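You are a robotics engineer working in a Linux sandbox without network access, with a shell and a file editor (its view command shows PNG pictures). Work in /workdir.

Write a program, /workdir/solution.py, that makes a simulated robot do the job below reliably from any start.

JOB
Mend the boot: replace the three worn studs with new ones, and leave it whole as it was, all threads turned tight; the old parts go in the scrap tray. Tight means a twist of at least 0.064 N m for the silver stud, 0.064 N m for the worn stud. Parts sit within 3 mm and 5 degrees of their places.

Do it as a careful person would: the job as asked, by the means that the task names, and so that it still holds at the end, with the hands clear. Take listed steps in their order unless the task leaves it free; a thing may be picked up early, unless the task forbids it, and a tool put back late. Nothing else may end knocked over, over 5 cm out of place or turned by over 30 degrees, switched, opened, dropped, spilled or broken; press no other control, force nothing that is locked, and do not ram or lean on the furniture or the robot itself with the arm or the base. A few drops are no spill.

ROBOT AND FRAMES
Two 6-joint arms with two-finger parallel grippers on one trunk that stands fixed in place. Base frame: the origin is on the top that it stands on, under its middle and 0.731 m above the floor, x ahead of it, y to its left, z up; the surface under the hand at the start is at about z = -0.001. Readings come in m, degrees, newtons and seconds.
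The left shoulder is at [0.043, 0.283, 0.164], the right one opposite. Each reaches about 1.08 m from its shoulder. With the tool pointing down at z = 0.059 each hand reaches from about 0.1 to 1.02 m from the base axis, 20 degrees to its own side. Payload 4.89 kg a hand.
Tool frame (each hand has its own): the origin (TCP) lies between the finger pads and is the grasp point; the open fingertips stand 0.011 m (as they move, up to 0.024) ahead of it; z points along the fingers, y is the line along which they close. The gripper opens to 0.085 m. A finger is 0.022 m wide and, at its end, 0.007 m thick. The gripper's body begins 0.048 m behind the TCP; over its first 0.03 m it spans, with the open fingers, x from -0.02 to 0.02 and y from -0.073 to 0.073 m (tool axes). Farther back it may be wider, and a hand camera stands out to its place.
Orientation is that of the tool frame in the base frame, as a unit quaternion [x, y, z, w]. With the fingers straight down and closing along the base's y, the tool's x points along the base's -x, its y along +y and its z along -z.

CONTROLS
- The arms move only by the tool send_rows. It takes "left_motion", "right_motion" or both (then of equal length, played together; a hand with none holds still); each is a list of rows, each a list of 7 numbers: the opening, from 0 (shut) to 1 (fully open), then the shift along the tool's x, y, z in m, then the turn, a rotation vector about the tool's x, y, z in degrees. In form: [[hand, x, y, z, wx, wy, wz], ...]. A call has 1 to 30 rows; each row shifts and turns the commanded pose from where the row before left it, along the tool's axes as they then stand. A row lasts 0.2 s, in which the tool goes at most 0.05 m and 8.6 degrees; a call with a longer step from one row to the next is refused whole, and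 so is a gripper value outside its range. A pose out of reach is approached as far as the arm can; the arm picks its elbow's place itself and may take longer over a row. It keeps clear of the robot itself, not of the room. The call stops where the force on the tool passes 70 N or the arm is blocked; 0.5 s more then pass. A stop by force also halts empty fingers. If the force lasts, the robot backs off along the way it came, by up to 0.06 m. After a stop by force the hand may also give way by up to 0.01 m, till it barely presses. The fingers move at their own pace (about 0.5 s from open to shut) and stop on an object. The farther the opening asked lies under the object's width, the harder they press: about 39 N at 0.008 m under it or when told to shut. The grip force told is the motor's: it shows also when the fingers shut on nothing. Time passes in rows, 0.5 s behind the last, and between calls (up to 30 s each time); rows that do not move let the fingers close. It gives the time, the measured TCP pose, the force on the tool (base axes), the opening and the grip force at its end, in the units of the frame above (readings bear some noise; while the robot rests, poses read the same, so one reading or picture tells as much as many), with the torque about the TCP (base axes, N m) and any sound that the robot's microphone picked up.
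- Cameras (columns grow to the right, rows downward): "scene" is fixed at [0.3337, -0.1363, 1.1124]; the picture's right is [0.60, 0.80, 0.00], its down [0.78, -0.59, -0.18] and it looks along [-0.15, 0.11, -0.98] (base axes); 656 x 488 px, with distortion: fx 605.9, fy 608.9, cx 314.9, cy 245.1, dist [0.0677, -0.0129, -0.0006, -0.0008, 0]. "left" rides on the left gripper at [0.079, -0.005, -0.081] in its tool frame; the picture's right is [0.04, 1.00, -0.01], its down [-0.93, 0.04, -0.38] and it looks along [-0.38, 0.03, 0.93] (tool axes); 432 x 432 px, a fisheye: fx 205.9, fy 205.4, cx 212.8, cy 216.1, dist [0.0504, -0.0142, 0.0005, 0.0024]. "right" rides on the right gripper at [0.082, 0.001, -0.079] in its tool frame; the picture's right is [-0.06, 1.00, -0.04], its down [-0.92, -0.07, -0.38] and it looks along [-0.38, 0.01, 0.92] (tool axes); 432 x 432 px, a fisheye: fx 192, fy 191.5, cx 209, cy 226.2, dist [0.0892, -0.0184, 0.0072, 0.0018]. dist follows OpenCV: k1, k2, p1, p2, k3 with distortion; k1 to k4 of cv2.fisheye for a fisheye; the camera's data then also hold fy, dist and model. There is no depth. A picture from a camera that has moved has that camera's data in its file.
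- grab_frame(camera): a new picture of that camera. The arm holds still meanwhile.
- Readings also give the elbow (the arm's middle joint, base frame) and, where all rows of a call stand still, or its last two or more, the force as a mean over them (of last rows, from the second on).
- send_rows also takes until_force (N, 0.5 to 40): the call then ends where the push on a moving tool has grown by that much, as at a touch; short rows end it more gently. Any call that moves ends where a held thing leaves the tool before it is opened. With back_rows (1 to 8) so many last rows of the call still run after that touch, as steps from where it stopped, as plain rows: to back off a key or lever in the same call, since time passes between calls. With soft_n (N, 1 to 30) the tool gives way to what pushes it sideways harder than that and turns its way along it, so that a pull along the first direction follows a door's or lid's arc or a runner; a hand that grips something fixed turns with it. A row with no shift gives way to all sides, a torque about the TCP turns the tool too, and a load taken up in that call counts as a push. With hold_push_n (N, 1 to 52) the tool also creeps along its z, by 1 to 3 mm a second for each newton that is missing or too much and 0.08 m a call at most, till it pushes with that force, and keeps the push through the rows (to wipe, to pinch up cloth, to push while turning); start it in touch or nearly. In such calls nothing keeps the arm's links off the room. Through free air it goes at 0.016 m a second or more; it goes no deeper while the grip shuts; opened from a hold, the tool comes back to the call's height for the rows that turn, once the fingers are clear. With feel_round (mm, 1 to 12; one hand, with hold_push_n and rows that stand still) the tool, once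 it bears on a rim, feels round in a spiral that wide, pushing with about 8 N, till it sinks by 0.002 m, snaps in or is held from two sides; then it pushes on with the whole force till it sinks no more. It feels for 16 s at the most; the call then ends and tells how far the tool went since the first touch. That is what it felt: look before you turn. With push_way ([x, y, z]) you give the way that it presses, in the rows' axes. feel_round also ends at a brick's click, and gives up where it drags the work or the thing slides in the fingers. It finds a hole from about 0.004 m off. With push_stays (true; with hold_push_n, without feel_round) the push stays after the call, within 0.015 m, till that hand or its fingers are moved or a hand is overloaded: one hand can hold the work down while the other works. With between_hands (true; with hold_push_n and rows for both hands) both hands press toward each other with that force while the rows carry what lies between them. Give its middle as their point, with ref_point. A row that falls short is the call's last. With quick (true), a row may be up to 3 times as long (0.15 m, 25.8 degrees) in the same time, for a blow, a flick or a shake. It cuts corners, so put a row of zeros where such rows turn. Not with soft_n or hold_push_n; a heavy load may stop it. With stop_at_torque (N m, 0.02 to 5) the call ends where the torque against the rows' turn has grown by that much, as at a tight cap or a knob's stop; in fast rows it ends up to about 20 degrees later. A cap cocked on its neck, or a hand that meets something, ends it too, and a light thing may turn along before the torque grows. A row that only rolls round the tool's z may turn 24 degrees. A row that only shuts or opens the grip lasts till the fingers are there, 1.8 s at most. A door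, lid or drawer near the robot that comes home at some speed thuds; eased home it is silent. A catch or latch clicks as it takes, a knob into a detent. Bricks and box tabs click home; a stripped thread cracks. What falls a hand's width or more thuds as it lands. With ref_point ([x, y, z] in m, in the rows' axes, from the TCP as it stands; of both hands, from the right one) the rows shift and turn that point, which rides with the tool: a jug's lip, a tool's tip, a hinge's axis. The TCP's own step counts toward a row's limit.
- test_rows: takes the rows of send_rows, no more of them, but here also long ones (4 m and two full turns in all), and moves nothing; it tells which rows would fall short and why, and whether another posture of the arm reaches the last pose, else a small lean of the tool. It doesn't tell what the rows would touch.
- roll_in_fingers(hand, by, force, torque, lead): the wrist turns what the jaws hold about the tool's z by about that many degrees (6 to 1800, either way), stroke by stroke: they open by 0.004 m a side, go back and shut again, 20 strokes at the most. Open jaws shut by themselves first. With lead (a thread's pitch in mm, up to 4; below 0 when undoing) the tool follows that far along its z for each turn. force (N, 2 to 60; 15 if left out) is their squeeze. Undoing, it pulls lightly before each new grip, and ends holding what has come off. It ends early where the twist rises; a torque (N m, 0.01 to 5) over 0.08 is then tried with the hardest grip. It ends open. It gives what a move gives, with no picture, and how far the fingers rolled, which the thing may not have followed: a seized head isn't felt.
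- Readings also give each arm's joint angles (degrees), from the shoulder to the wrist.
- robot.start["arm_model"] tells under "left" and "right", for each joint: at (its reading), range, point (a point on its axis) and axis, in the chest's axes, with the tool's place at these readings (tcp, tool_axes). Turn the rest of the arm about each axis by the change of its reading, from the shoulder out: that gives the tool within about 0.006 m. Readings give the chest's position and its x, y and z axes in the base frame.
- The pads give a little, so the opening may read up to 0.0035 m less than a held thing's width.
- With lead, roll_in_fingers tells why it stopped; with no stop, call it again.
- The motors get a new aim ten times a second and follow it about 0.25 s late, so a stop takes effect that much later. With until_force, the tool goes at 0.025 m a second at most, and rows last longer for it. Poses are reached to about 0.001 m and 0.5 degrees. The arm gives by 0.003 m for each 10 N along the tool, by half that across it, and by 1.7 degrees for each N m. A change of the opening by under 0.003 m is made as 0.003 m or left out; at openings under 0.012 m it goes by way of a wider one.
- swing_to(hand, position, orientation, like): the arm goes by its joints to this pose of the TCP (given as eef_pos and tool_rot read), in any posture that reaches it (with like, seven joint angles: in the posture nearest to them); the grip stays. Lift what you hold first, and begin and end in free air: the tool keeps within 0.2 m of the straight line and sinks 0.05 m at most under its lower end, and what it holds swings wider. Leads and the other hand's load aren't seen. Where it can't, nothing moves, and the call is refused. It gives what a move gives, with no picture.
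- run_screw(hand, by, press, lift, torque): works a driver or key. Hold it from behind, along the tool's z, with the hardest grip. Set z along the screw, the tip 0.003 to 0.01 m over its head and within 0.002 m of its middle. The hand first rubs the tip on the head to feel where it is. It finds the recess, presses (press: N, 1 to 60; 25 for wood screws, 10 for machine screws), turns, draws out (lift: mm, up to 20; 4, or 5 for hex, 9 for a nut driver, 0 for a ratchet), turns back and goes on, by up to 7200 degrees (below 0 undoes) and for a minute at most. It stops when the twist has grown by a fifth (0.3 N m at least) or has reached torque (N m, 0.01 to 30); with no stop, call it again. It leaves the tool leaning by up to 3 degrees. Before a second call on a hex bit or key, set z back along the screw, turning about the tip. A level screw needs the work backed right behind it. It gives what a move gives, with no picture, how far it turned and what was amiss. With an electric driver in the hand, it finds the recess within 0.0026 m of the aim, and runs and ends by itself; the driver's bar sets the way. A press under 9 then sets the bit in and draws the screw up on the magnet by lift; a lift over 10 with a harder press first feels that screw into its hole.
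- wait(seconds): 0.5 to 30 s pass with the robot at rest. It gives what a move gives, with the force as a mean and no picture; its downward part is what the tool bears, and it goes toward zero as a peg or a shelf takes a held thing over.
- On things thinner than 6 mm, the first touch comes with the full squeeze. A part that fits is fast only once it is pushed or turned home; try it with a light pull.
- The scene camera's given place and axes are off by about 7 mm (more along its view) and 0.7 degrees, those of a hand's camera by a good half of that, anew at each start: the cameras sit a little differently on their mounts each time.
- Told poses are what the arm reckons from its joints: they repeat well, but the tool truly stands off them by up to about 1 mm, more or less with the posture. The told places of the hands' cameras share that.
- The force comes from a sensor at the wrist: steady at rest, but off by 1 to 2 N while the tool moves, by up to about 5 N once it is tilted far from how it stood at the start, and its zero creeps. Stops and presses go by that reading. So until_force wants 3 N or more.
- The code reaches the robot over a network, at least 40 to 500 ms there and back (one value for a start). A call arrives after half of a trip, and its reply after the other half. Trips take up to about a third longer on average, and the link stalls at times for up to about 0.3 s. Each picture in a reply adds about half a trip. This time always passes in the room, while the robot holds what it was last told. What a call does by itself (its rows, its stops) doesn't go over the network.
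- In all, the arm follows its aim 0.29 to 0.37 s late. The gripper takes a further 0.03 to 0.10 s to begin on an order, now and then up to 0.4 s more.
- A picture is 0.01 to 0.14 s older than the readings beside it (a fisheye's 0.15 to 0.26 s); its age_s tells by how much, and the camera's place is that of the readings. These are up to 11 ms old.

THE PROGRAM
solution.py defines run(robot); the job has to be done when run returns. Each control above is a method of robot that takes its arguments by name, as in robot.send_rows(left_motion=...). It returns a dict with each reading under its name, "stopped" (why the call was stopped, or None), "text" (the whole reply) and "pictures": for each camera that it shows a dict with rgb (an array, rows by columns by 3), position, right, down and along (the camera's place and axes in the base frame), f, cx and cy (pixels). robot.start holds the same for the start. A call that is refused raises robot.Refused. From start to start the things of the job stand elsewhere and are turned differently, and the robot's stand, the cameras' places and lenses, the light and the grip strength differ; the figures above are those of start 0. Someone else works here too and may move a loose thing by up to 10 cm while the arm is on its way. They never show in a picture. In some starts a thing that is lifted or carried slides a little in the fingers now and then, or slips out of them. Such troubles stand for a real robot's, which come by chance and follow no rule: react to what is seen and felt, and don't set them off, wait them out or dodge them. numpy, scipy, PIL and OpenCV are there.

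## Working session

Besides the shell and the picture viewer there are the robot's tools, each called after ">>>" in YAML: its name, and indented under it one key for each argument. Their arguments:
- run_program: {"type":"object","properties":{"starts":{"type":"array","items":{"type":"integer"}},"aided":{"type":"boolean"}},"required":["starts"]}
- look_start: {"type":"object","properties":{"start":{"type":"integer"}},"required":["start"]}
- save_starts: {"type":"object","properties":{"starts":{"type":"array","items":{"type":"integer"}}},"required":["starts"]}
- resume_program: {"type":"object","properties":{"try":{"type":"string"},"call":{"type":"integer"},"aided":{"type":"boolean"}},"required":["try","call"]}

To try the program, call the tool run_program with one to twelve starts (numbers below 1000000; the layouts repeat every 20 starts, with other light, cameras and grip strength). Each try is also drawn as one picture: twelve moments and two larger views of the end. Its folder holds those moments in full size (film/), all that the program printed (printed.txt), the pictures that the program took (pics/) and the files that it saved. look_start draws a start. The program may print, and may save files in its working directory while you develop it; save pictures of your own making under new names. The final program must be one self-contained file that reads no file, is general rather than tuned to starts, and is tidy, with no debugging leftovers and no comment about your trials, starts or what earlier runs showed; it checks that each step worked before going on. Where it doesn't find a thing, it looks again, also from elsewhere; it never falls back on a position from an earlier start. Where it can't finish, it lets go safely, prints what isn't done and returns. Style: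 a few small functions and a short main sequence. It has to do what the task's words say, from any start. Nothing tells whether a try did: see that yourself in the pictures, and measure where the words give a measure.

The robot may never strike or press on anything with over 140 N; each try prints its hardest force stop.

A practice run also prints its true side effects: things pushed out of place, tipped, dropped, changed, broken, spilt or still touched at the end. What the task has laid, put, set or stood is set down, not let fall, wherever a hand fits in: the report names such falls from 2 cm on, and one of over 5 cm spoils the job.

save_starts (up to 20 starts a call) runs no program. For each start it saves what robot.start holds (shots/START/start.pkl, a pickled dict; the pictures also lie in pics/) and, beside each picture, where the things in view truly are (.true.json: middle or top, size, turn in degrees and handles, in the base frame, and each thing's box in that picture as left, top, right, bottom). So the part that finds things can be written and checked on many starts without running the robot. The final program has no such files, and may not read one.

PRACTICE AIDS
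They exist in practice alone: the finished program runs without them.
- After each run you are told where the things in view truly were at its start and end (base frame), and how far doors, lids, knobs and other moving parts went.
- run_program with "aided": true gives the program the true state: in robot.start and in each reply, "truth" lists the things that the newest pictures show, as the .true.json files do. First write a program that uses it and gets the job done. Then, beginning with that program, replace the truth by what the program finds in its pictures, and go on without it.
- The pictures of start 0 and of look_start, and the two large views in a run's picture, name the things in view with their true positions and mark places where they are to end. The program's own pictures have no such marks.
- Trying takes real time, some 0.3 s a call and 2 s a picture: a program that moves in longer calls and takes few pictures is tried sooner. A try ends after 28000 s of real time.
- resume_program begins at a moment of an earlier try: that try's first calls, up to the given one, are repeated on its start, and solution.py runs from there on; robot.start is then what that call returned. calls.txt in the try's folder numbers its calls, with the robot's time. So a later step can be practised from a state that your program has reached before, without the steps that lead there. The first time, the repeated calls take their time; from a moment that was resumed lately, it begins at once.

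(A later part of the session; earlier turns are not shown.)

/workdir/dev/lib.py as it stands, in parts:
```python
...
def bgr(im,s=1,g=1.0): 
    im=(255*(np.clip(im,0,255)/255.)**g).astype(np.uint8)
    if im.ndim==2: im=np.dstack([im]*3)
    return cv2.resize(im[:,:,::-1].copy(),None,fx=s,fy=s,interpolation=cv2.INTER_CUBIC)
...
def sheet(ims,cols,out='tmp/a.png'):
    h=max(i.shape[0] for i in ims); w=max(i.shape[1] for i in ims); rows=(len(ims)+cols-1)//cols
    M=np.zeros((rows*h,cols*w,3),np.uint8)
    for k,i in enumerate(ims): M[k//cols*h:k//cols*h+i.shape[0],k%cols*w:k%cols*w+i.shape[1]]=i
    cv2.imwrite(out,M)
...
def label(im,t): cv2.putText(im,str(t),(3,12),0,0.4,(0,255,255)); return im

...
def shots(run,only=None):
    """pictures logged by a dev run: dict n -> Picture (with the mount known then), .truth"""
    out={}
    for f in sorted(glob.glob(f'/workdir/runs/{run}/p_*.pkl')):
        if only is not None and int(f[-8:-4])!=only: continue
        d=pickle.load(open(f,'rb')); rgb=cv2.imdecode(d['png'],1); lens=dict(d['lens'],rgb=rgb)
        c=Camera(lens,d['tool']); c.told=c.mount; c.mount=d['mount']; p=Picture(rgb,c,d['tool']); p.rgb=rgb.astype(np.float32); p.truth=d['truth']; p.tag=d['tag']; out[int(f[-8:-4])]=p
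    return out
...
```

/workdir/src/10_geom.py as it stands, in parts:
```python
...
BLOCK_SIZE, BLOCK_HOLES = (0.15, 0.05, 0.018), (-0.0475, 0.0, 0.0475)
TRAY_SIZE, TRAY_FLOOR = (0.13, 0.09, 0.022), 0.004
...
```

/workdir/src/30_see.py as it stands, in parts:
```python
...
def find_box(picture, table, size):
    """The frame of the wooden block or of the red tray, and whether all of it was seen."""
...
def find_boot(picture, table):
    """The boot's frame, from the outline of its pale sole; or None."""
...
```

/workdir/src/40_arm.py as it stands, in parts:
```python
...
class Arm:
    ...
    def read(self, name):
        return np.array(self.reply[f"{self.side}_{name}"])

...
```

```bash
cd /workdir && cat src/70_handle.py src/80_screw.py src/90_main.py
```

```text
# ---------------------------------------------------------------- handling loose studs

def side_grip(stud, tilt, ahead):
    """The tool across a lying stud, leaning towards the frame's x, with the pads' lowest corner
    on the ground and that far ahead of the frame's origin."""
    axes = turn(Y, tilt) @ turn(Z, 180) @ DOWN
    corner = axes @ [np.copysign(PAD_WIDTH / 2, tilt), 0, FINGERTIP]
    return stud @ pose([ahead, 0, -FLATS / 2] - corner, axes)


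def carrying_grips(stud):
    """(cost, pose, opening) of grips by which a loose stud can be carried, best by its sides."""
    grips = []
    for yaw, tilt in itertools.product(range(0, 360, 15), (-45, -30, -15, 0, 15, 30)):
        across = STUD_OUTLINE @ turn(Z, yaw)[:2, 1]
        frame = stud.frame @ spun(Z, yaw) @ pose((across.max() + across.min()) / 2 * Y)
        lean = abs(tilt - (stud.pitch == TIPPED) * 15 * np.cos(np.radians(yaw)))
        for aside in (0,) if tilt else (0, -0.006, 0.006, -0.009, 0.009):
            cost = lean / 40 + 1.5 * bool(yaw % 180) + 1e4 * aside ** 2
            ahead = np.copysign(PAD_WIDTH / 2 * (1 - abs(tilt) / 45), tilt) + aside
            grips.append((1 + cost, side_grip(frame, tilt, ahead), LOOSE if np.ptp(across) < 0.02 else WIDE))
    return grips


def top_grips(foot, step=60):
    """Tool poses on an upright stud, a step apart; the first takes it by two flats."""
    return [foot @ pose(GRIP_HEIGHT * Z, turn(Z, yaw) @ DOWN) for yaw in range(0, 360, step)]


def usable_holes(arm, bench):
    """The free holes of the block from which a stud can be taken again, however it is turned."""
    planner = Planner(arm, bench, LOOSE)
    return [i for i in bench.free_holes() if all(
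        any(planner.can_land(tool, 0.004) for tool in top_grips(pose(bench.hole(i), turn(Z, yaw)))) for yaw in (0, 20, 40))]


def at_hole(bench, index, hold):
    """Tool poses that have a held stud upright, with half of its thread in a hole of the block."""
    middle = bench.hole(index) + (HEX_HEIGHT + THREAD_LENGTH) / 2 * Z
    return [pose(middle, turn(Z, yaw) @ turn(Y, -90)) @ hold for yaw in range(0, 360, 10)]


def standing_holds(arm, bench):
    """(cost, the tool in the stud's frame) of the grips that can stand a lying stud in a free hole.

    They take the hexagon at a slant and leave half of the thread free.
    """
    holds, planner, holes = [], Planner(arm, bench, LOOSE), usable_holes(arm, bench)
    for cost, tilt in ((0, 20), (0.1, 25), (0.2, 30), (0.8, 60)):
        ahead = PAD_WIDTH * np.cos(np.radians(tilt)) - (HEX_HEIGHT + THREAD_LENGTH) / 2
        hold = side_grip(pose(), tilt, ahead) @ spun(Z, 180 * (tilt > 45))
        if any(planner.can_land(tool, 0.009) for i in holes for tool in at_hole(bench, i, hold)):
            holds.append((cost, hold))
    return holds


def open_spots(bench, near):
    """Points of the table with nothing close by and where no grip has been tried, the nearest to a point first."""
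    spots = grid(np.array([0.37, -0.06, bench.height]), 0.27, 0.03).reshape(-1, 3)
    spots = [spot for spot in spots[bench.obstacles().distance(spots + 0.05 * Z) > 0.049]
             if gap(spot, bench.spare_base) > 0.23 and all(gap(spot, grip[:3, 3]) > 0.04 for grip in bench.tried)]
    return sorted(spots, key=lambda spot: gap(spot, near))


def touch_table(arm, bench, near, tilt):
    """Bring the hand, leaning by that much, down on an open part of the table; returns the height of the touch."""
    tools = [(gap(spot, near) * 5, side_grip(pose(spot + FLATS / 2 * Z, turn(Z, yaw)), -tilt, 0))
             for spot in open_spots(bench, near)[:40:4] for yaw in range(0, 360, 45)]
    tool = Planner(arm, bench, WIDE).hover(tools, 0.006)
    need(tool is not None, "there is no free place on the table")
    height = arm.lower(tool, 0.008)
    need(height is not None, "the table was not felt")
    return height


def withdraw(arm):
    """Let go and lift the hand clear."""
    arm.send(arm.jaws(LOOSE if arm.width < 0.02 else WIDE))
    arm.send(arm.rest(1))
    arm.rise()


def pick_loose(arm, bench, stud, grips):
    """Pick up a loose stud by the best of some grips; returns that grip's cost and the tool in the stud's frame."""
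    def rank(cost, tool, opening):
        cramped = not planners[opening].can_land(tool, 0.004)
        return cost + 0.9 * cramped + sum(0.9 for other in bench.tried if row_count(tool, other) < 0.7)

    planners = {opening: Planner(arm, bench, opening, stud.frame[:3, 3]) for opening in (LOOSE, WIDE)}
    grips = [(cost, tool, opening) for cost, tool, opening in grips if planners[opening].can_land(tool)]
    for cost, grip, opening in sorted(grips, key=lambda option: rank(*option)):
        arm.jaws(opening)
        if planners[opening].hover([(0, grip)]) is not None:
            break
    else:
        raise Setback("a stud lies where the fingers do not fit")
    bench.tried.append(grip)
    height = arm.lower(grip, 0.007)
    print('  pick', np.degrees(np.arccos(-grip[2, 2])).round(), 'yaw', round(heading(stud.frame[:3, :3].T @ grip[:3, 1]) - 90), 'cost', round(cost, 2), 'touch', height and round(height, 4))  # DEBUG
    need(height is not None and height < 0.004, "the fingers did not come down beside the stud")
    arm.send([row for step in np.arange(HOLD, opening - 0.003, 0.004)[::-1] for row in arm.jaws(step)] + arm.rest())
    print('  width', arm.width)  # DEBUG
    need(arm.holding, "the stud was missed")
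    rise = (CORNERS - FLATS) / 2 * (arm.width < 0.0165 or stud.pitch > 0)  # it may roll on to a corner in the grip
    bench.forget(stud.frame[:3, 3])
    arm.rise()
    need(arm.holding, "the stud slipped away")
    return cost, np.linalg.inv(lifted(stud.frame, rise) @ spun(Y, stud.pitch)) @ grip


def lay_out(arm, bench, hold):
    """Lay the held stud flat on the open table, so that it can be taken at a slant."""
    planner, holds, places = Planner(arm, bench, WIDE), standing_holds(arm, bench), []
    corners = apply(hold, grid(FINGERTIP * Z, PAD_WIDTH / 2, PAD_WIDTH / 2))
    hold = lifted(hold, max(0, -FLATS / 2 - corners[..., 2].min()))
    for spot in open_spots(bench, arm.tool[:3, 3]):
        for stud in (pose(spot + FLATS / 2 * Z, turn(Z, yaw)) for yaw in range(0, 360, 30)):
            costs = [cost for cost, next_hold in holds
                     if all(planner.can_land(stud @ spun(Z, slack) @ next_hold, 0.012) for slack in (-12, 12))]
            if costs and planner.can_land(stud @ hold, 0.012):
                places.append((min(costs), stud @ hold))
        if len(places) > 12:
            break
    place = planner.hover(places)
    need(place is not None, "there is no free place on the table")
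    need(arm.lower(place, 0.007) is not None, "the table was not felt")
    bench.loose.append((place @ np.linalg.inv(hold))[:3, 3])
    withdraw(arm)


def stand_in_block(arm, bench, hold):
    """Stand the held stud in a free hole of the block, feeling for the hole by light touches."""
    tools = [(0, tool) for i in usable_holes(arm, bench) for tool in at_hole(bench, i, hold)]
    tool = Planner(arm, bench, LOOSE).hover(tools, 0.004)
    need(tool is not None, "no hole of the block can be reached")
    thread = apply(tool @ np.linalg.inv(hold), -(HEX_HEIGHT + THREAD_LENGTH) / 2 * X)
    arm.follow([pose(0.005 * (tool[:3, 2] * (1 - Z) + Z)) @ arm.aim])  # so that the stud does not hide the hole
    picture = arm.look()
    hole, depth = find_spot(picture, picture.light, thread, 0.0028, 0.005)
    R = turn(Z, heading(tool[:3, 2])); print('  hole', (hole - thread) @ R, round(depth, 2), 'tilt', np.degrees(np.arccos(-tool[2, 2])).round(), arm.width)  # DEBUG
    need(depth > 0.2, "the hole in the block was not seen")
    for k in range(20):
        height = arm.lower(pose(hole - thread + 0.0007 * k ** 0.5 * turn(Z, 137.5 * k) @ X) @ tool, 0.005)
        print('  hop', k, ((arm.tool - pose(hole - thread) @ tool)[:3, 3] @ R * 1000).round(1))  # DEBUG
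        need(height is not None, "the block was not felt")
        if height < 0.0015:
            bench.filled.add(min(bench.free_holes(), key=lambda i: gap(bench.hole(i), hole)))
            return withdraw(arm)
        arm.follow([lifted(arm.aim, 0.0045)])
    raise Setback("the stud did not find the hole in the block")


def discard(arm, bench):
    """Set the held stud down on a free part of the scrap tray's floor."""
    inspect_tray(arm, bench)
    spots = [apply(bench.tray, [x, y, TRAY_FLOOR]) for x in np.linspace(-0.04, 0.04, 5) for y in (-0.018, 0, 0.018)]
    place = Planner(arm, bench, WIDE).hover([(0, pose(spot + FINGERTIP * Z, axes)) for spot in spots for _, axes in UPRIGHT])
    need(place is not None, "the tray cannot be reached")
    height = arm.lower(place, 0.005)
    print('  set down', height)  # DEBUG
    need(height is not None, "the tray's floor was not felt")
    bench.scrapped.append(apply(place, (FINGERTIP - HEX_HEIGHT) * Z))
    withdraw(arm)


def clear_away(arm, bench):
    """Take a loose stud: a worn one to the tray, a new one to the block or to where it can be stood up from."""
    stud = examine(arm, bench, bench.loose[-1])
    need(stud, "a stud is no longer where it lay")
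    grips = carrying_grips(stud)
    if not stud.worn and not stud.pitch:
        grips += [(cost, stud.frame @ hold, LOOSE) for cost, hold in standing_holds(arm, bench)]
    cost, hold = pick_loose(arm, bench, stud, grips)
    if stud.worn:
        discard(arm, bench)
    elif cost < 1:
        stand_in_block(arm, bench, hold)
    else:
        need(stud.pitch < 90, "a stud stood on end")
        lay_out(arm, bench, hold)


# ---------------------------------------------------------------- screwing

def over_upright(arm, bench, foot, roll, step):
    """Hover over a frame, turned by a multiple of a step so that the wrist is near an angle; returns the grip there."""
    options = [(abs(arm.linkage.roll(tool) - roll) / 30, tool) for tool in top_grips(foot, step)]
    grip = Planner(arm, bench, LOOSE, foot[:3, 3]).hover(options, 0.001)
    need(grip is not None, "a stud's place cannot be reached")
    return grip


def take_upright(arm, bench, foot, roll):
    """Grip an upright stud by two flats, with the wrist as near to an angle as its hexagon allows."""
    arm.jaws(LOOSE)
    need(arm.lower(over_upright(arm, bench, foot, roll, 60)) is None, "the fingers did not come down beside the stud")
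    arm.send(arm.jaws(FIRM) + arm.rest())
    need(arm.holding, "the stud was missed")


def screw(arm, angle, pace=23.5, **options):
    """Turn the held stud along its thread; returns why that was stopped, or None."""
    return arm.send(arm.twist(angle, angle / 360 * PITCH, pace), **options)


def regrip(arm, roll, height):
    """Let go of a mounted stud and take it again at a height, with the wrist near an angle."""
    arm.send(arm.jaws(LOOSE))
    back = arm.twist(60 * int((roll - arm.roll) / 60), np.clip(arm.aim[2, 3] - height, -0.001, 0.001))
    stop = arm.send(back + arm.rest() + arm.jaws(FIRM) + arm.rest())
    need(not stop and arm.holding, "the stud was lost between two strokes")


def threaded(arm):
    """Whether the held stud resists a light pull."""
    slack = lifted(arm.aim, arm.tool[2, 3] - arm.aim[2, 3])
    arm.send(arm.rows_through([lifted(slack, 6 * GIVE)]) + arm.rest())
    fast = arm.tool[2, 3] - slack[2, 3] < 2 * GIVE
    print('  pull', round(arm.force[2] - arm.unloaded, 1), round(arm.tool[2, 3] - slack[2, 3], 4))  # DEBUG
    if fast:
        arm.follow([slack])
    return fast


def turn_out(arm):
    """Unscrew the held stud and lift it off."""
    for _ in range(12):
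        need(not screw(arm, -ROLL_LIMIT - arm.roll), "a stud would not turn")
        if not threaded(arm):
            arm.rise()
            return need(arm.holding, "the stud slipped away")
        regrip(arm, ROLL_LIMIT, arm.aim[2, 3])
    raise Setback("a stud would not come out")


def remove_worn(arm, bench, index):
    """Take a worn stud out of the boot and put it in the scrap tray."""
    seat = inspect_seat(arm, bench, index)
    need(bench.seats[index] == "worn", "the worn stud was not seen on its seat")
    take_upright(arm, bench, seat, ROLL_LIMIT)
    turn_out(arm)
    bench.seats[index] = "empty"
    discard(arm, bench)


def start_thread(arm):
    """Press the held stud lightly into the mouth of its hole and turn it until the thread has taken."""
    z = arm.tool[2, 3]  # DEBUG
    for _ in range(2):
        arm.send(arm.rest(5) + arm.twist(-ROLL_LIMIT - arm.roll), hold_push_n=4)
        print('  pushed', round(arm.tool[2, 3] - z, 4))  # DEBUG
        arm.send(arm.twist(ROLL_LIMIT - arm.roll), hold_push_n=4)
        print('  turned', round(arm.tool[2, 3] - z, 4))  # DEBUG
        need(arm.holding, "the stud slipped away")
        if threaded(arm):
            return
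    raise Setback("the thread did not take")


def nip_up(arm):
    """Turn a stud that has begun to bind by small steps; returns whether it came tight."""
    for _ in range(min(16, int((ROLL_LIMIT - arm.roll) / 2.5))):
        screw(arm, 2.5)
        print('  twist', arm.twisting, arm.roll, arm.width)  # DEBUG
        if arm.twisting > (0.1 if arm.width > FLATS + 0.0003 else 0.17):  # a tight hexagon prises the jaws apart
            return True
    return False


def turn_home(arm, seat, turns):
    """Screw the held stud in until it is tight; returns how many of the expected turns were left over."""
    for _ in range(14):
        if arm.roll > ROLL_LIMIT - 60:
            regrip(arm, -ROLL_LIMIT, seat[2, 3] + GRIP_HEIGHT + max(turns, 0.5) * PITCH)
        start = arm.roll
        tight = screw(arm, ROLL_LIMIT - start, 23.5 if turns > 1.2 else 11, stop_at_torque=0.06) and nip_up(arm)
        turns -= (arm.roll - start) / 360
        if tight:
            print('  tight', round(turns, 2))  # DEBUG
            return turns
    raise Setback("a stud would not come tight")


def take_new(arm, bench):
    """Lift a new stud out of the block."""
    index = min(bench.filled)
    foot = inspect_hole(arm, bench, index)
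    need(foot is not None, "the new stud was not seen in the block")
    take_upright(arm, bench, foot, -ROLL_LIMIT)
    arm.rise()
    bench.filled.remove(index)


def fit_new(arm, bench, index):
    """Screw a new stud into an empty seat."""
    seat = inspect_seat(arm, bench, index)
    need(bench.seats[index] == "empty", "the seat is not empty")
    take_new(arm, bench)
    height = arm.lower(over_upright(arm, bench, lifted(seat, THREAD_LENGTH), -ROLL_LIMIT, 10), 0.007)
    print('  mouth', height)  # DEBUG
    need(height is not None, "the seat was not felt")
    start_thread(arm)
    if turn_home(arm, seat, TURNS - 1) > 1:
        turn_out(arm)
        raise Setback("the thread bound before the stud was home")
    withdraw(arm)
    bench.seats[index] = "tight"


def tighten(arm, bench, index):
    """Make sure that a stud which is already in the boot is tight."""
    seat = inspect_seat(arm, bench, index)
    need(bench.seats[index] == "fitted", "the stud was not seen on its seat")
    take_upright(arm, bench, seat, -ROLL_LIMIT)
    if not threaded(arm):
        start_thread(arm)
    if not nip_up(arm):
        turn_home(arm, seat, 0)
    withdraw(arm)
    bench.seats[index] = "tight"


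# ---------------------------------------------------------------- the job

def work(arm, bench):
    """Do the next thing that is left to do; returns whether there was any."""
    print('STATE', bench.seats, bench.filled, len(bench.loose))  # DEBUG
    if bench.loose and not bench.filled:
        clear_away(arm, bench)
        return True
    for state, action in (("empty", fit_new), ("worn", remove_worn), ("fitted", tighten)):
        if state in bench.seats:
            need(bench.filled or state == "fitted", "no new stud is at hand")
            action(arm, bench, bench.seats.index(state))
            return True
    return False


def free_hand(arm, bench):
    """Let go of a stud that is fast, lay down one that is not, and take the hand out into the open."""
    if arm.holding and not threaded(arm):
        arm.rise()
        touch_table(arm, bench, arm.tool[:3, 3], 30)
    withdraw(arm)
    Planner(arm, bench, WIDE).retreat()


def run(robot):
    arm, spare = Arm(robot, "left"), Arm(robot, "right")
    bench, trouble, done = Bench(spare), None, False
    arm.jaws(LOOSE)
    for _ in range(ATTEMPTS):
        try:
            stow(arm, spare)
            take_stock(arm, bench, trouble)
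            done = not work(arm, bench)
            need(not all(work(arm, bench) for _ in range(20)), "the work does not get on")
        except (Setback, robot.Refused) as setback:
            print("Setback:", setback)
            trouble = arm.tool[:3, 3]
        try:
            free_hand(arm, bench)
        except (Setback, robot.Refused) as setback:
            print("Setback:", setback)
        if done:
            return print("The boot is mended.")
    print("Not done. The seats are:", ", ".join(bench.seats) + ". Worn studs in the tray:", len(bench.scrapped))
```

```bash
cd /workdir && cat dev/lib.py dev/log.py dev/e0.py dev/wrap.py dev/sum.sh dev/sb.sh dev/v.py dev/ed.py; ls runs/035_start34 runs/035_start34/pics | head -40
```

```text
import glob,json,pickle,sys,os
for _f in sorted(glob.glob('/workdir/src/*.py')): exec(compile(open(_f).read(),_f,'exec'))
np.set_printoptions(precision=4,suppress=True,linewidth=200)
def load(path,corr=np.eye(4)):
    d=json.load(open(path[:-4]+'.json'))
    for k in ('position','right','down','along','dist'): d[k]=np.array(d[k],float)
    d['rgb']=cv2.imread(path)[:,:,::-1].copy(); return pic(d)
def bgr(im,s=1,g=1.0): 
    im=(255*(np.clip(im,0,255)/255.)**g).astype(np.uint8)
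    if im.ndim==2: im=np.dstack([im]*3)
    return cv2.resize(im[:,:,::-1].copy(),None,fx=s,fy=s,interpolation=cv2.INTER_CUBIC)
def line(im,pic,P,s=1,col=(0,255,0),off=(0,0)):
    P=np.array(P,float); Q=np.vstack([np.linspace(a,b,8) for a,b in zip(P,P[1:])])
    cv2.polylines(im,[np.round(((pic.pixels(Q)-off+0.5)*s-0.5)*16).astype(np.int32)],False,col,1,cv2.LINE_AA,4)
def drawbox(im,pic,b,s=1,col=(0,255,0)):
    F=np.linalg.inv(b[0]); h=b[1]
    for ax in range(3):
        for u in (-1,1):
            for v in (-1,1):
                a=np.roll([-1,u,v],ax)*h; c=np.roll([1,u,v],ax)*h
                line(im,pic,apply(F,[a,c]),s,col)
def sheet(ims,cols,out='tmp/a.png'):
    h=max(i.shape[0] for i in ims); w=max(i.shape[1] for i in ims); rows=(len(ims)+cols-1)//cols
    M=np.zeros((rows*h,cols*w,3),np.uint8)
    for k,i in enumerate(ims): M[k//cols*h:k//cols*h+i.shape[0],k%cols*w:k%cols*w+i.shape[1]]=i
    cv2.imwrite(out,M)
exec(open('/workdir/dev/log.py').read())
def ray(p,uv):
    r=optimize.least_squares(lambda a:p.pixels(p.place[:3,3]+p.place[:3,:3]@Rotation.from_rotvec([*a,0]).apply(Z))-uv,[0.01,0.01])
    return p.place[:3,:3]@Rotation.from_rotvec([*r.x,0]).apply(Z)
def hit(p,uv,n,d):
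    r=ray(p,np.array(uv,float)); o=p.place[:3,3]; return o+r*(d-n@o)/(n@r)
def tri(obs):
    A=np.zeros((3,3));b=np.zeros(3)
    for p,uv in obs:
        r=ray(p,np.array(uv,float)); M=np.eye(3)-np.outer(r,r); A+=M; b+=M@p.place[:3,3]
    return np.linalg.solve(A,b)
def data(s): return pickle.load(open(f'/workdir/data/{s}.pkl','rb'))
def crop(p,P,h,s,g=1.0,norm=False):
    c=np.round(p.pixels(np.array(P))).astype(int); im=np.pad(p.rgb,((200,200),(200,200),(0,0)))[c[1]+200-h:c[1]+200+h,c[0]+200-h:c[0]+200+h]
    if norm: im=im*130/np.median(im)
    return bgr(im,s,g),c-h
def label(im,t): cv2.putText(im,str(t),(3,12),0,0.4,(0,255,255)); return im

def pic(d,tool=None):
    told=pose(d['position'],np.column_stack([d['right'],d['down'],d['along']]))
    if tool is None:
        tool=told@np.linalg.inv(pose([0.08,0,-0.08],np.array([[0,1,0],[-.9063,0,-.4226],[-.4226,0,.9063]]).T))
    p=Picture(d['rgb'],Camera(d,tool),tool); p.rgb=np.asarray(d['rgb'],np.float32); return p
Picture.place=property(lambda s:s.tool@s.camera.mount)
def true_block(D,z0):
    bl=[t for x in D['pics'] for t in x[3] if t['name']=='stud block'][0]; return pose([*bl['centre'][:2],z0],turn(Z,bl['yaw']))
def shots(run,only=None):
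    """pictures logged by a dev run: dict n -> Picture (with the mount known then), .truth"""
    out={}
    for f in sorted(glob.glob(f'/workdir/runs/{run}/p_*.pkl')):
        if only is not None and int(f[-8:-4])!=only: continue
        d=pickle.load(open(f,'rb')); rgb=cv2.imdecode(d['png'],1); lens=dict(d['lens'],rgb=rgb)
        c=Camera(lens,d['tool']); c.told=c.mount; c.mount=d['mount']; p=Picture(rgb,c,d['tool']); p.rgb=rgb.astype(np.float32); p.truth=d['truth']; p.tag=d['tag']; out[int(f[-8:-4])]=p
    return out
class Fake:
    """kinematic stand-in"""
    def __init__(s,start):
        s.start=start; s.rep=dict(start); s.L={k:Linkage(start,k) for k in ('left','right')}; s.rows=0
    def put(s,k,T):
        q=s.L[k].joints(T); assert q is not None
        s.rep=dict(s.rep,**{k+'_eef_pos':T[:3,3],k+'_tool_rot':Rotation.from_matrix(T[:3,:3]).as_quat(),k+'_joint angles':np.insert(q,2,0),'stopped':None})
    def send_rows(s,**kw):
        k='left' if 'left_motion' in kw else 'right'; T=pose(s.rep[k+'_eef_pos'],Rotation.from_quat(s.rep[k+'_tool_rot']).as_matrix())
        for r in kw[k+'_motion']: T=T@pose(r[1:4],Rotation.from_rotvec(r[4:],degrees=True).as_matrix()); s.rows+=1
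        s.put(k,T); s.rep['text']=''; s.rep[k+'_gripper_width']=r[0]*0.085; return s.rep
def fake(s):
    D=data(s); z0,boot,tray,st,ly=true_frames(D['start']['truth']); R=Fake(D['start']); r=Arm(R,'right'); a=Arm(R,'left')
    T=r.linkage.chain([90,0,18,18,90,90])[0]; r.reply=dict(r.reply,**{'right_eef_pos':T[:3,3],'right_tool_rot':Rotation.from_matrix(T[:3,:3]).as_quat(),'right_joint angles':[90,0,0,18,18,90,90]})
    a.jaws(WIDE); a.follow([pose([0.4,0.1,0.33],DOWN)])
    b=Bench(r); b.wall=pose((boot[0,3]+0.40)*X); b.height=z0; b.boot=boot; b.tray=tray; b.block=true_block(D,z0)
    studs=[pose([*t['centre'][:2],z0+FLATS/2],turn(Z,t['yaw']))@pose(-0.0015*X) for t in ly]; b.loose=[f[:3,3] for f in studs]
    return a,b,studs
def why(P,tool):
    a=P.arm; q=a.linkage.joints(tool)
    if q is None: return 'ik'
    if P.room(tool)==-1: return f'q4={q[3]:.0f},q5={q[4]:.0f}'
    links=a.linkage.spheres(q); S=np.vstack([np.c_[apply(tool,P.hand[:,:3]),P.hand[:,3]],links+[0,0,0,0.005]])
    O=P.obstacles; local=S[:,:3]@O.frames[:,:3,:3].transpose(0,2,1)+O.frames[:,None,:3,3]; out=np.abs(local)-O.halves[:,None]
    d=np.linalg.norm(np.maximum(out,0),axis=2)+np.minimum(out.max(2),0)-O.roundings[:,None]-S[:,3]
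    i,j=np.unravel_index(d.argmin(),d.shape); n=len(P.hand)
    return '%.0fmm %s vs %s'%(d.min()*1000,'hand'+str(P.hand[j,:3].round(2)) if j<n else f'link{j-n}',(O.halves[i]+O.roundings[i]).round(3))
def lyingset():
    for name,lens,tool,mount,t in pickle.load(open('/workdir/data/lying.pkl','rb')):
        rgb=cv2.imdecode(lens['rgb'],1); c=Camera(dict(lens,rgb=rgb),tool); c.mount=mount; p=Picture(rgb,c,tool); p.rgb=rgb.astype(np.float32); yield name,p,t
def rect(p,F,h=0.018,n=80,z=0):
    im=p.at(p.rgb,apply(F,grid(z*Z,h,h/n))); return bgr(im*120/np.median(im))
Fake.test_rows=lambda s,**kw:{'text':'every row is in reach'}
def tagged(runs,pred):
    for run in sorted(glob.glob('/workdir/runs/'+runs)):
        for f in sorted(glob.glob(run+'/p_*.pkl')):
            if pred(pickle.load(open(f,'rb'))['tag']):
                n=int(f[-8:-4]); r=os.path.basename(run); yield f'{r}:{n}',shots(r,n)[n]
def tboot(p):
    W=[t for t in p.truth if t['name'].endswith('stud') and t['centre'][2]>0.1 and t['tilt']<10]; B=[t for t in p.truth if t['name']=='rugby boot']
    if not B or len(W)<4: return None
    z=min(t['foot_top_z'][0] for t in W)+0.006-SEAT_HEIGHT; C=np.array([t['centre'][:2] for t in W])
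    f=lambda v:pose([v[0],v[1],z],turn(Z,v[2]))
    def r(v):
        S=apply(f(v),np.c_[SEATS,np.zeros(6)])[:,:2]; return np.concatenate([S[np.linalg.norm(S-c,axis=1).argmin()]-c for c in C])
    return f(optimize.least_squares(r,[*B[0]['centre'][:2],B[0]['yaw']]).x)
import time, pickle
np.set_printoptions(precision=4,suppress=True,linewidth=200)
class Logged:
    def __init__(s,robot,verbose=True):
        s.r=robot; s.start=robot.start; s.Refused=robot.Refused; s.n=0; s.t0=time.time(); s.truth=robot.start.get('truth'); s.verbose=verbose
    def __getattr__(s,name):
        def call(**kw):
            rep=getattr(s.r,name)(**kw); s.n+=1
            if name=='grab_frame':
                s.truth=rep.get('truth',s.truth); return rep
            if 'clock' not in rep: return rep
            k='right' if 'right_motion' in kw else 'left'
            extra=[l[:150] for l in rep['text'].split('\n') if not l.startswith(('left_','right_','chest','clock','right joints','left joints','stops so')) and 'changed by as much' not in l]
            opts={a:b for a,b in kw.items() if 'motion' not in a}
            if (s.verbose and name!='wait') or extra:
                print(f"  #{s.n} t={rep['clock']}/{time.time()-s.t0:.0f} {k[0]}{len(kw.get(k+'_motion',[]))} {opts or ''} p={rep[k+'_eef_pos']} F={rep.get(k+'_mean force',rep[k+'_ft_force'])} Tz={rep[k+'_wrist_torque'][2]} w={rep[k+'_gripper_width']} gf={rep[k+'_finger_force']} j6={rep[k+'_joint angles'][6]}"+(' STOP' if rep['stopped'] else '')+(' >> '+' | '.join(extra) if extra else ''),flush=True)
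            return rep
        return call
def true_frames(T):
    ly=[t for t in T if t['name']=='silver stud' and t['tilt']>60]; z0=ly[0]['foot_top_z'][0]
    st=[t for t in T if t['name']=='silver stud' and t['tilt']==0 and t['centre'][2]<0.1][0]
    w=np.array([t['centre'] for t in T if t['name']=='worn stud']); by=[t['yaw'] for t in T if t['name']=='worn stud'][0]
    boot=pose([0,0,z0],turn(Z,by)); boot[:2,3]=w[:,:2].mean(0)-turn(Z,by)[:2,:2]@SEATS[[0,3,4]].mean(0)
    tr=[t for t in T if t['name']=='scrap tray' and 'top' in t][0]; tray=pose([*tr['top'][:2],z0],turn(Z,tr['yaw']))
    return z0,boot,tray,st,ly
def tofile():
    import sys
    sys.stdout=open('log.txt','w',buffering=1)

import inspect
def _look(self):
    self.reply = self.robot.wait(seconds=0.5)
    d=self.robot.grab_frame(camera=self.side)["pictures"][self.side]
    tag='/'.join(f.function for f in inspect.stack()[1:6] if f.function not in ('look','view','try_view','<genexpr>','work','run','<module>','main','call','wrap','_run','_run_code','_run_module_as_main'))
    pickle.dump(dict(png=cv2.imencode('.png',np.asarray(d['rgb'],np.uint8))[1],lens={k:v for k,v in d.items() if k!='rgb'},tool=self.tool,mount=self.camera.mount,truth=self.robot.truth,tag=tag),open(f'p_{self.robot.n:04}.pkl','wb'))
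    print(f'  #{self.robot.n} picture {tag}')
    return Picture(d["rgb"], self.camera, self.tool)
Arm.look=_look
def near(robot,p,name='stud'):
    return min((t for t in robot.truth if t['name'].endswith(name) and 'centre' in t),key=lambda t:np.linalg.norm(np.array(t['centre'])-p),default=None)
def brief(t): return t and (t['centre'],t['yaw'],t['tilt'],t['foot_top_z'])
_send=Arm.send
def _send2(self,rows,**o):
    r=_send(self,rows,**o)
    if getattr(self.robot,'verbose',0)==2: print('     err',((self.tool-self.aim)[:3,3]*1000).round(1))
    return r
Arm.send=_send2
WRAP=False
WRAP=True
_run=run
def run(robot):
    import traceback
    if not isinstance(robot,Logged) and _run.__name__=='run' and WRAP: robot=Logged(robot,True); tofile()
    try: _run(robot)
    except Exception: print(traceback.format_exc())
#!/bin/sh
for d in runs/$1*; do echo "== ${d#runs/}: $(tail -1 $d/log.txt | cut -c1-60) | $(grep 'Setback' $d/log.txt | sed 's/Setback: //; s/stopped in row.*: //; s/; the commanded.*//' | cut -c1-50 | uniq -c | tr -s ' ' | tr '\n' ';') $(grep -c 'leant' $d/log.txt)"; done
#!/bin/sh
# setbacks with context: sb.sh RUN [lines before] [max setbacks]
for d in runs/$1*; do echo "== $d $(grep STATE $d/log.txt | tail -1 | tr -d "',")"; grep -v '^  #.*j6=[-0-9.]*\( STOP\)\?$' $d/log.txt | grep -v 'picture\|^     err\|  seat \|  twist\|torque grew\|  block \|  tray \|^STATE\|^cal\|boot err' | grep -m ${3:-3} -B ${2:-3} 'Setback\|Error' | cut -c1-230; done
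exec(open('dev/lib.py').read())
# usage: v.py RUN start:n start:n ...
h=int(os.environ.get('H',70)); ims=[]
for a in sys.argv[2:]:
    s,n=a.split(':'); p=shots(f'{sys.argv[1]}_start{s}',int(n))[int(n)]
    ims.append(label(crop(p,apply(p.tool,[float(os.environ.get('X',0.02)),0,0.03]),h,400/(2*h),0.7)[0] if h else bgr(p.rgb,1,0.8),f'{a} {p.tag}'))
sheet(ims,4)
import re,glob
def sub(a,b):
    F=[f for f in glob.glob('/workdir/src/*.py') if a in open(f).read()]; assert len(F)==1,(F,a)
    s=open(F[0]).read(); assert s.count(a)==1,a; open(F[0],'w').write(s.replace(a,b))
def subfn(name,new,indent=''):
    pat=rf'^{indent}def {name}\(.*?(?=^{indent}(?:def |class |@)|^\S|\Z)' if indent else rf'^def {name}\(.*?(?=^(?:def |class |# ---)|\Z)'
    F=[f for f in glob.glob('/workdir/src/*.py') if re.search(pat,open(f).read(),re.S|re.M)]; assert len(F)==1,(F,name)
    s=open(F[0]).read(); m=re.search(pat,s,re.S|re.M); tail=s[m.end():]
    open(F[0],'w').write(s[:m.start()]+(new.strip('\n')+('\n\n' if tail.startswith(' ') else '\n\n\n') if new else '')+tail)
runs/035_start34:
calls.txt
film
film.png
log.txt
p_0010.pkl
p_0014.pkl
p_0018.pkl
p_0022.pkl
p_0026.pkl
p_0030.pkl
p_0034.pkl
p_0038.pkl
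p_0042.pkl
p_0048.pkl
p_0052.pkl
p_0056.pkl
p_0060.pkl
p_0070.pkl
p_0074.pkl
p_0078.pkl
p_0082.pkl
p_0086.pkl
p_0090.pkl
p_0094.pkl
p_0098.pkl
p_0102.pkl
p_0108.pkl
p_0112.pkl
p_0116.pkl
p_0120.pkl
p_0130.pkl
p_0134.pkl
p_0138.pkl
p_0142.pkl
p_0146.pkl
p_0150.pkl
p_0154.pkl
p_0158.pkl
p_0162.pkl
```

```bash
cd /workdir && cat > tmp/s1.py <<'E'
exec(open('dev/lib.py').read())
ims=[]
for run,ns in (('035_start34',[10,14,18,22]),('035_start21',None)):
    fs=sorted(glob.glob(f'runs/{run}/p_*.pkl'))[:4]
    for f in fs:
        n=int(f[-8:-4]); p=shots(run,n)[n]
        b=find_boot(p,-0.005); print(run,n,b is not None,[find_box(p,-0.005,s)[1] for s in (TRAY_SIZE,BLOCK_SIZE)])
        ims.append(label(bgr(p.rgb),f'{run}:{n}'))
sheet(ims,4)
E
python3 tmp/s1.py
```

```text
035_start34 10 False [np.True_, np.True_]
035_start34 14 False [np.True_, np.True_]
035_start34 18 False [False, np.True_]
035_start34 22 False [np.False_, np.True_]
035_start21 10 True [np.True_, np.False_]
035_start21 14 False [np.True_, np.True_]
035_start21 18 False [np.True_, np.True_]
035_start21 22 True [np.False_, np.False_]
```

View /workdir/tmp/a.png

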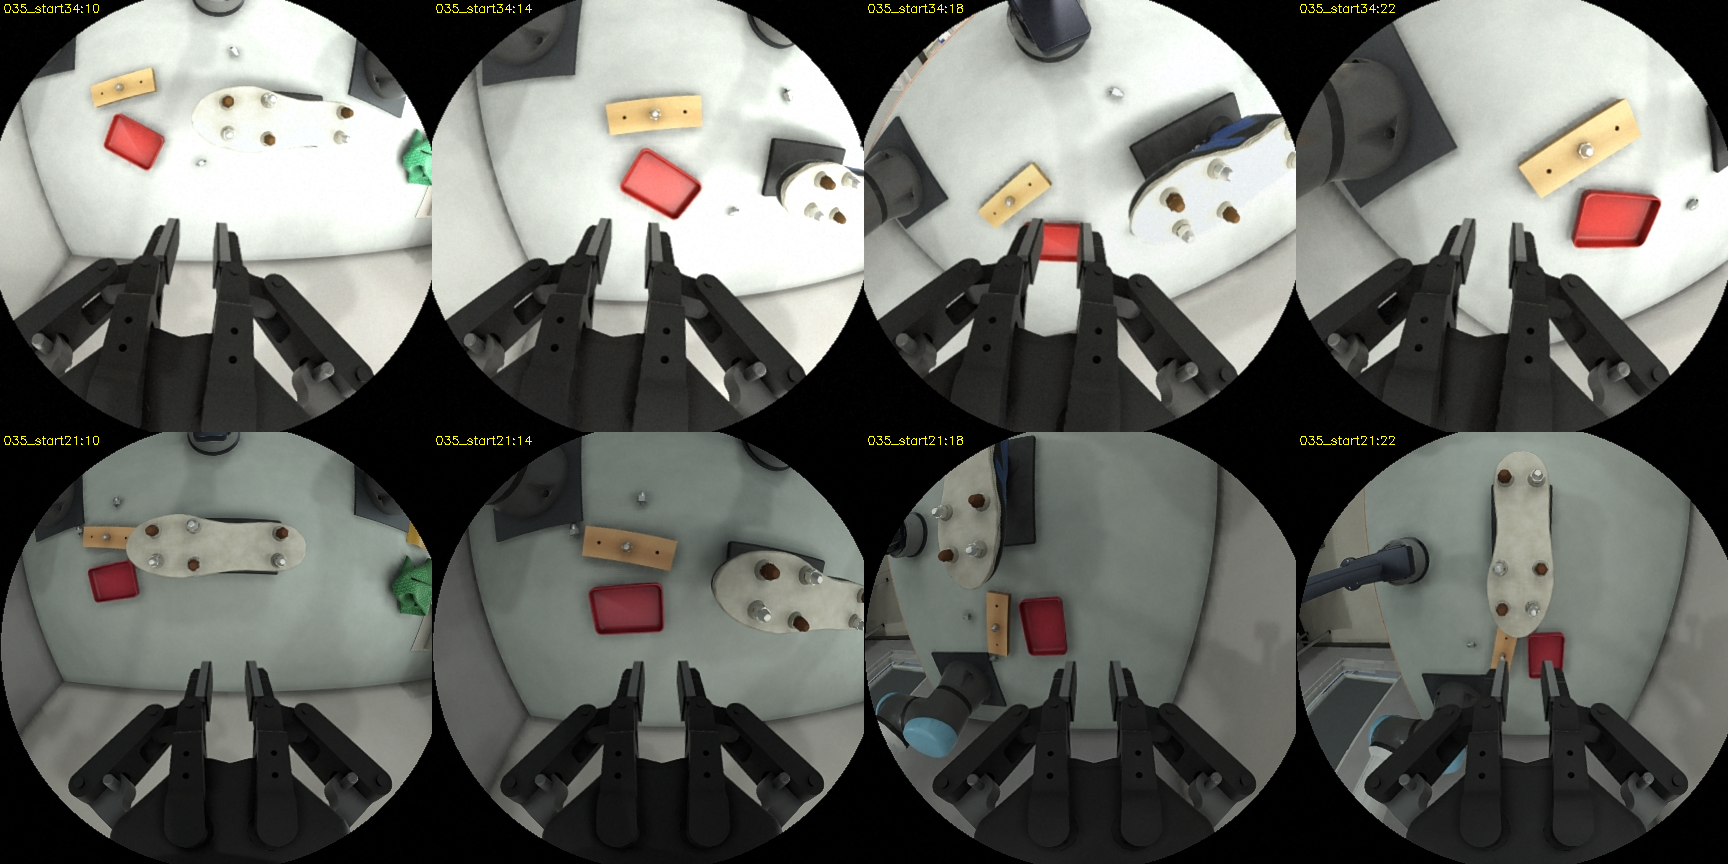

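```bash
cd /workdir && ls shots; grep -n 'Setback\|STATE' runs/035_start21/log.txt | head -40; sh dev/sum.sh 035
```

```text
0
1
10
11
12
13
14
15
16
17
18
19
2
3
4
5
6
7
8
9
71:STATE ['worn', 'fitted', 'fitted', 'worn', 'worn', 'fitted'] {1} 2
132:STATE ['empty', 'fitted', 'fitted', 'worn', 'worn', 'fitted'] {1} 2
190:STATE ['tight', 'fitted', 'fitted', 'worn', 'worn', 'fitted'] set() 2
206:STATE ['tight', 'fitted', 'fitted', 'worn', 'worn', 'fitted'] set() 2
250:STATE ['tight', 'fitted', 'fitted', 'worn', 'worn', 'fitted'] {0} 1
311:STATE ['tight', 'fitted', 'fitted', 'empty', 'worn', 'fitted'] {0} 1
373:STATE ['tight', 'fitted', 'fitted', 'tight', 'worn', 'fitted'] set() 1
388:STATE ['tight', 'fitted', 'fitted', 'tight', 'worn', 'fitted'] set() 1
408:STATE ['tight', 'fitted', 'fitted', 'tight', 'worn', 'fitted'] {1} 0
469:STATE ['tight', 'fitted', 'fitted', 'tight', 'empty', 'fitted'] {1} 0
525:STATE ['tight', 'fitted', 'fitted', 'tight', 'tight', 'fitted'] set() 0
542:STATE ['tight', 'tight', 'fitted', 'tight', 'tight', 'fitted'] set() 0
557:STATE ['tight', 'tight', 'tight', 'tight', 'tight', 'fitted'] set() 0
572:STATE ['tight', 'tight', 'tight', 'tight', 'tight', 'tight'] set() 0
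603:Setback: the boot, the stud block or the tray was not found
635:Setback: the boot, the stud block or the tray was not found
667:Setback: the boot, the stud block or the tray was not found
699:Setback: the boot, the stud block or the tray was not found
731:Setback: the boot, the stud block or the tray was not found
764:STATE ['tight', 'tight', 'tight', 'tight', 'tight', 'tight'] set() 0
765:STATE ['tight', 'tight', 'tight', 'tight', 'tight', 'tight'] set() 0
== 035_start16: The boot is mended. |  1 the stud did not find the hole in the block; 2 a seat of the boot was not seen; 0
== 035_start20: The boot is mended. |  1 a stud is no longer where it lay; 0
== 035_start21: The boot is mended. |  5 the boot, the stud block or the tray was not found; 0
== 035_start23: The boot is mended. |  1 the held thing left the tool; 0
== 035_start25: The boot is mended. |  1 the stud did not find the hole in the block; 0
== 035_start29: The boot is mended. |  1 the stud did not find the hole in the block; 1 the hole in the block was not seen; 0
== 035_start30: The boot is mended. |  0
== 035_start31: The boot is mended. |  1 the stud was missed; 0
== 035_start33: Not done. The seats are: tight, fitted, fitted, worn, worn,  |  1 the held thing left the tool; 19 a stud lies where the fingers do not fit; 0
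== 035_start34: Not done. The seats are: unseen, unseen, unseen, unseen, uns |  20 the boot, the stud block or the tray was not found; 0
== 035_start38: The boot is mended. |  1 the stud was missed; 1 the held thing left the tool; 0
== 035_start39: Not done. The seats are: tight, fitted, fitted, tight, worn, |  2 no hole of the block can be reached; 1 the stud was missed; 17 no hole of the block can be reached; 0
```

>>> save_starts:
  starts: [40,41,42,43,44,45,46,47,48,49,50,51,52,53,54,55,56,57,58,59]

```text
shots/40: start.pkl, pics/000_scene.true.json, pics/000_right.true.json, pics/000_left.true.json
shots/41: start.pkl, pics/000_scene.true.json, pics/000_right.true.json, pics/000_left.true.json
shots/42: start.pkl, pics/000_scene.true.json, pics/000_right.true.json, pics/000_left.true.json
shots/43: start.pkl, pics/000_scene.true.json, pics/000_right.true.json, pics/000_left.true.json
shots/44: start.pkl, pics/000_scene.true.json, pics/000_right.true.json, pics/000_left.true.json
shots/45: start.pkl, pics/000_scene.true.json, pics/000_right.true.json, pics/000_left.true.json
shots/46: start.pkl, pics/000_scene.true.json, pics/000_right.true.json, pics/000_left.true.json
shots/47: start.pkl, pics/000_scene.true.json, pics/000_right.true.json, pics/000_left.true.json
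shots/48: start.pkl, pics/000_scene.true.json, pics/000_right.true.json, pics/000_left.true.json
shots/49: start.pkl, pics/000_scene.true.json, pics/000_right.true.json, pics/000_left.true.json
shots/50: start.pkl, pics/000_scene.true.json, pics/000_right.true.json, pics/000_left.true.json
shots/51: start.pkl, pics/000_scene.true.json, pics/000_right.true.json, pics/000_left.true.json
shots/52: start.pkl, pics/000_scene.true.json, pics/000_right.true.json, pics/000_left.true.json
shots/53: start.pkl, pics/000_scene.true.json, pics/000_right.true.json, pics/000_left.true.json
shots/54: start.pkl, pics/000_scene.true.json, pics/000_right.true.json, pics/000_left.true.json
shots/55: start.pkl, pics/000_scene.true.json, pics/000_right.true.json, pics/000_left.true.json
shots/56: start.pkl, pics/000_scene.true.json, pics/000_right.true.json, pics/000_left.true.json
shots/57: start.pkl, pics/000_scene.true.json, pics/000_right.true.json, pics/000_left.true.json
shots/58: start.pkl, pics/000_scene.true.json, pics/000_right.true.json, pics/000_left.true.json
shots/59: start.pkl, pics/000_scene.true.json, pics/000_right.true.json, pics/000_left.true.json
```

>>> save_starts:
  starts: [60,61,62,63,64,65,66,67,68,69,70,71,72,73,74,75,76,77,78,79]

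```text
shots/60: start.pkl, pics/000_scene.true.json, pics/000_right.true.json, pics/000_left.true.json
shots/61: start.pkl, pics/000_scene.true.json, pics/000_right.true.json, pics/000_left.true.json
shots/62: start.pkl, pics/000_scene.true.json, pics/000_right.true.json, pics/000_left.true.json
shots/63: start.pkl, pics/000_scene.true.json, pics/000_right.true.json, pics/000_left.true.json
shots/64: start.pkl, pics/000_scene.true.json, pics/000_right.true.json, pics/000_left.true.json
shots/65: start.pkl, pics/000_scene.true.json, pics/000_right.true.json, pics/000_left.true.json
shots/66: start.pkl, pics/000_scene.true.json, pics/000_right.true.json, pics/000_left.true.json
shots/67: start.pkl, pics/000_scene.true.json, pics/000_right.true.json, pics/000_left.true.json
shots/68: start.pkl, pics/000_scene.true.json, pics/000_right.true.json, pics/000_left.true.json
shots/69: start.pkl, pics/000_scene.true.json, pics/000_right.true.json, pics/000_left.true.json
shots/70: start.pkl, pics/000_scene.true.json, pics/000_right.true.json, pics/000_left.true.json
shots/71: start.pkl, pics/000_scene.true.json, pics/000_right.true.json, pics/000_left.true.json
shots/72: start.pkl, pics/000_scene.true.json, pics/000_right.true.json, pics/000_left.true.json
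shots/73: start.pkl, pics/000_scene.true.json, pics/000_right.true.json, pics/000_left.true.json
shots/74: start.pkl, pics/000_scene.true.json, pics/000_right.true.json, pics/000_left.true.json
shots/75: start.pkl, pics/000_scene.true.json, pics/000_right.true.json, pics/000_left.true.json
shots/76: start.pkl, pics/000_scene.true.json, pics/000_right.true.json, pics/000_left.true.json
shots/77: start.pkl, pics/000_scene.true.json, pics/000_right.true.json, pics/000_left.true.json
shots/78: start.pkl, pics/000_scene.true.json, pics/000_right.true.json, pics/000_left.true.json
shots/79: start.pkl, pics/000_scene.true.json, pics/000_right.true.json, pics/000_left.true.json
```

>>> save_starts:
  starts: [80,81,82,83,84,85,86,87,88,89,90,91,92,93,94,95,96,97,98,99]

```text
shots/80: start.pkl, pics/000_scene.true.json, pics/000_right.true.json, pics/000_left.true.json
shots/81: start.pkl, pics/000_scene.true.json, pics/000_right.true.json, pics/000_left.true.json
shots/82: start.pkl, pics/000_scene.true.json, pics/000_right.true.json, pics/000_left.true.json
shots/83: start.pkl, pics/000_scene.true.json, pics/000_right.true.json, pics/000_left.true.json
shots/84: start.pkl, pics/000_scene.true.json, pics/000_right.true.json, pics/000_left.true.json
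shots/85: start.pkl, pics/000_scene.true.json, pics/000_right.true.json, pics/000_left.true.json
shots/86: start.pkl, pics/000_scene.true.json, pics/000_right.true.json, pics/000_left.true.json
shots/87: start.pkl, pics/000_scene.true.json, pics/000_right.true.json, pics/000_left.true.json
shots/88: start.pkl, pics/000_scene.true.json, pics/000_right.true.json, pics/000_left.true.json
shots/89: start.pkl, pics/000_scene.true.json, pics/000_right.true.json, pics/000_left.true.json
shots/90: start.pkl, pics/000_scene.true.json, pics/000_right.true.json, pics/000_left.true.json
shots/91: start.pkl, pics/000_scene.true.json, pics/000_right.true.json, pics/000_left.true.json
shots/92: start.pkl, pics/000_scene.true.json, pics/000_right.true.json, pics/000_left.true.json
shots/93: start.pkl, pics/000_scene.true.json, pics/000_right.true.json, pics/000_left.true.json
shots/94: start.pkl, pics/000_scene.true.json, pics/000_right.true.json, pics/000_left.true.json
shots/95: start.pkl, pics/000_scene.true.json, pics/000_right.true.json, pics/000_left.true.json
shots/96: start.pkl, pics/000_scene.true.json, pics/000_right.true.json, pics/000_left.true.json
shots/97: start.pkl, pics/000_scene.true.json, pics/000_right.true.json, pics/000_left.true.json
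shots/98: start.pkl, pics/000_scene.true.json, pics/000_right.true.json, pics/000_left.true.json
shots/99: start.pkl, pics/000_scene.true.json, pics/000_right.true.json, pics/000_left.true.json
```

```bash
cd /workdir && cat > tmp/s2.py <<'E'
exec(open('dev/lib.py').read())
ims=[]
for s in range(40,100):
    im=cv2.imread(f'shots/{s}/pics/000_left.png')[:260]
    ims.append(label(cv2.resize(im,None,fx=0.45,fy=0.45,interpolation=cv2.INTER_AREA),s))
sheet(ims,10)
E
python3 tmp/s2.py
```

```text
(no output)
```

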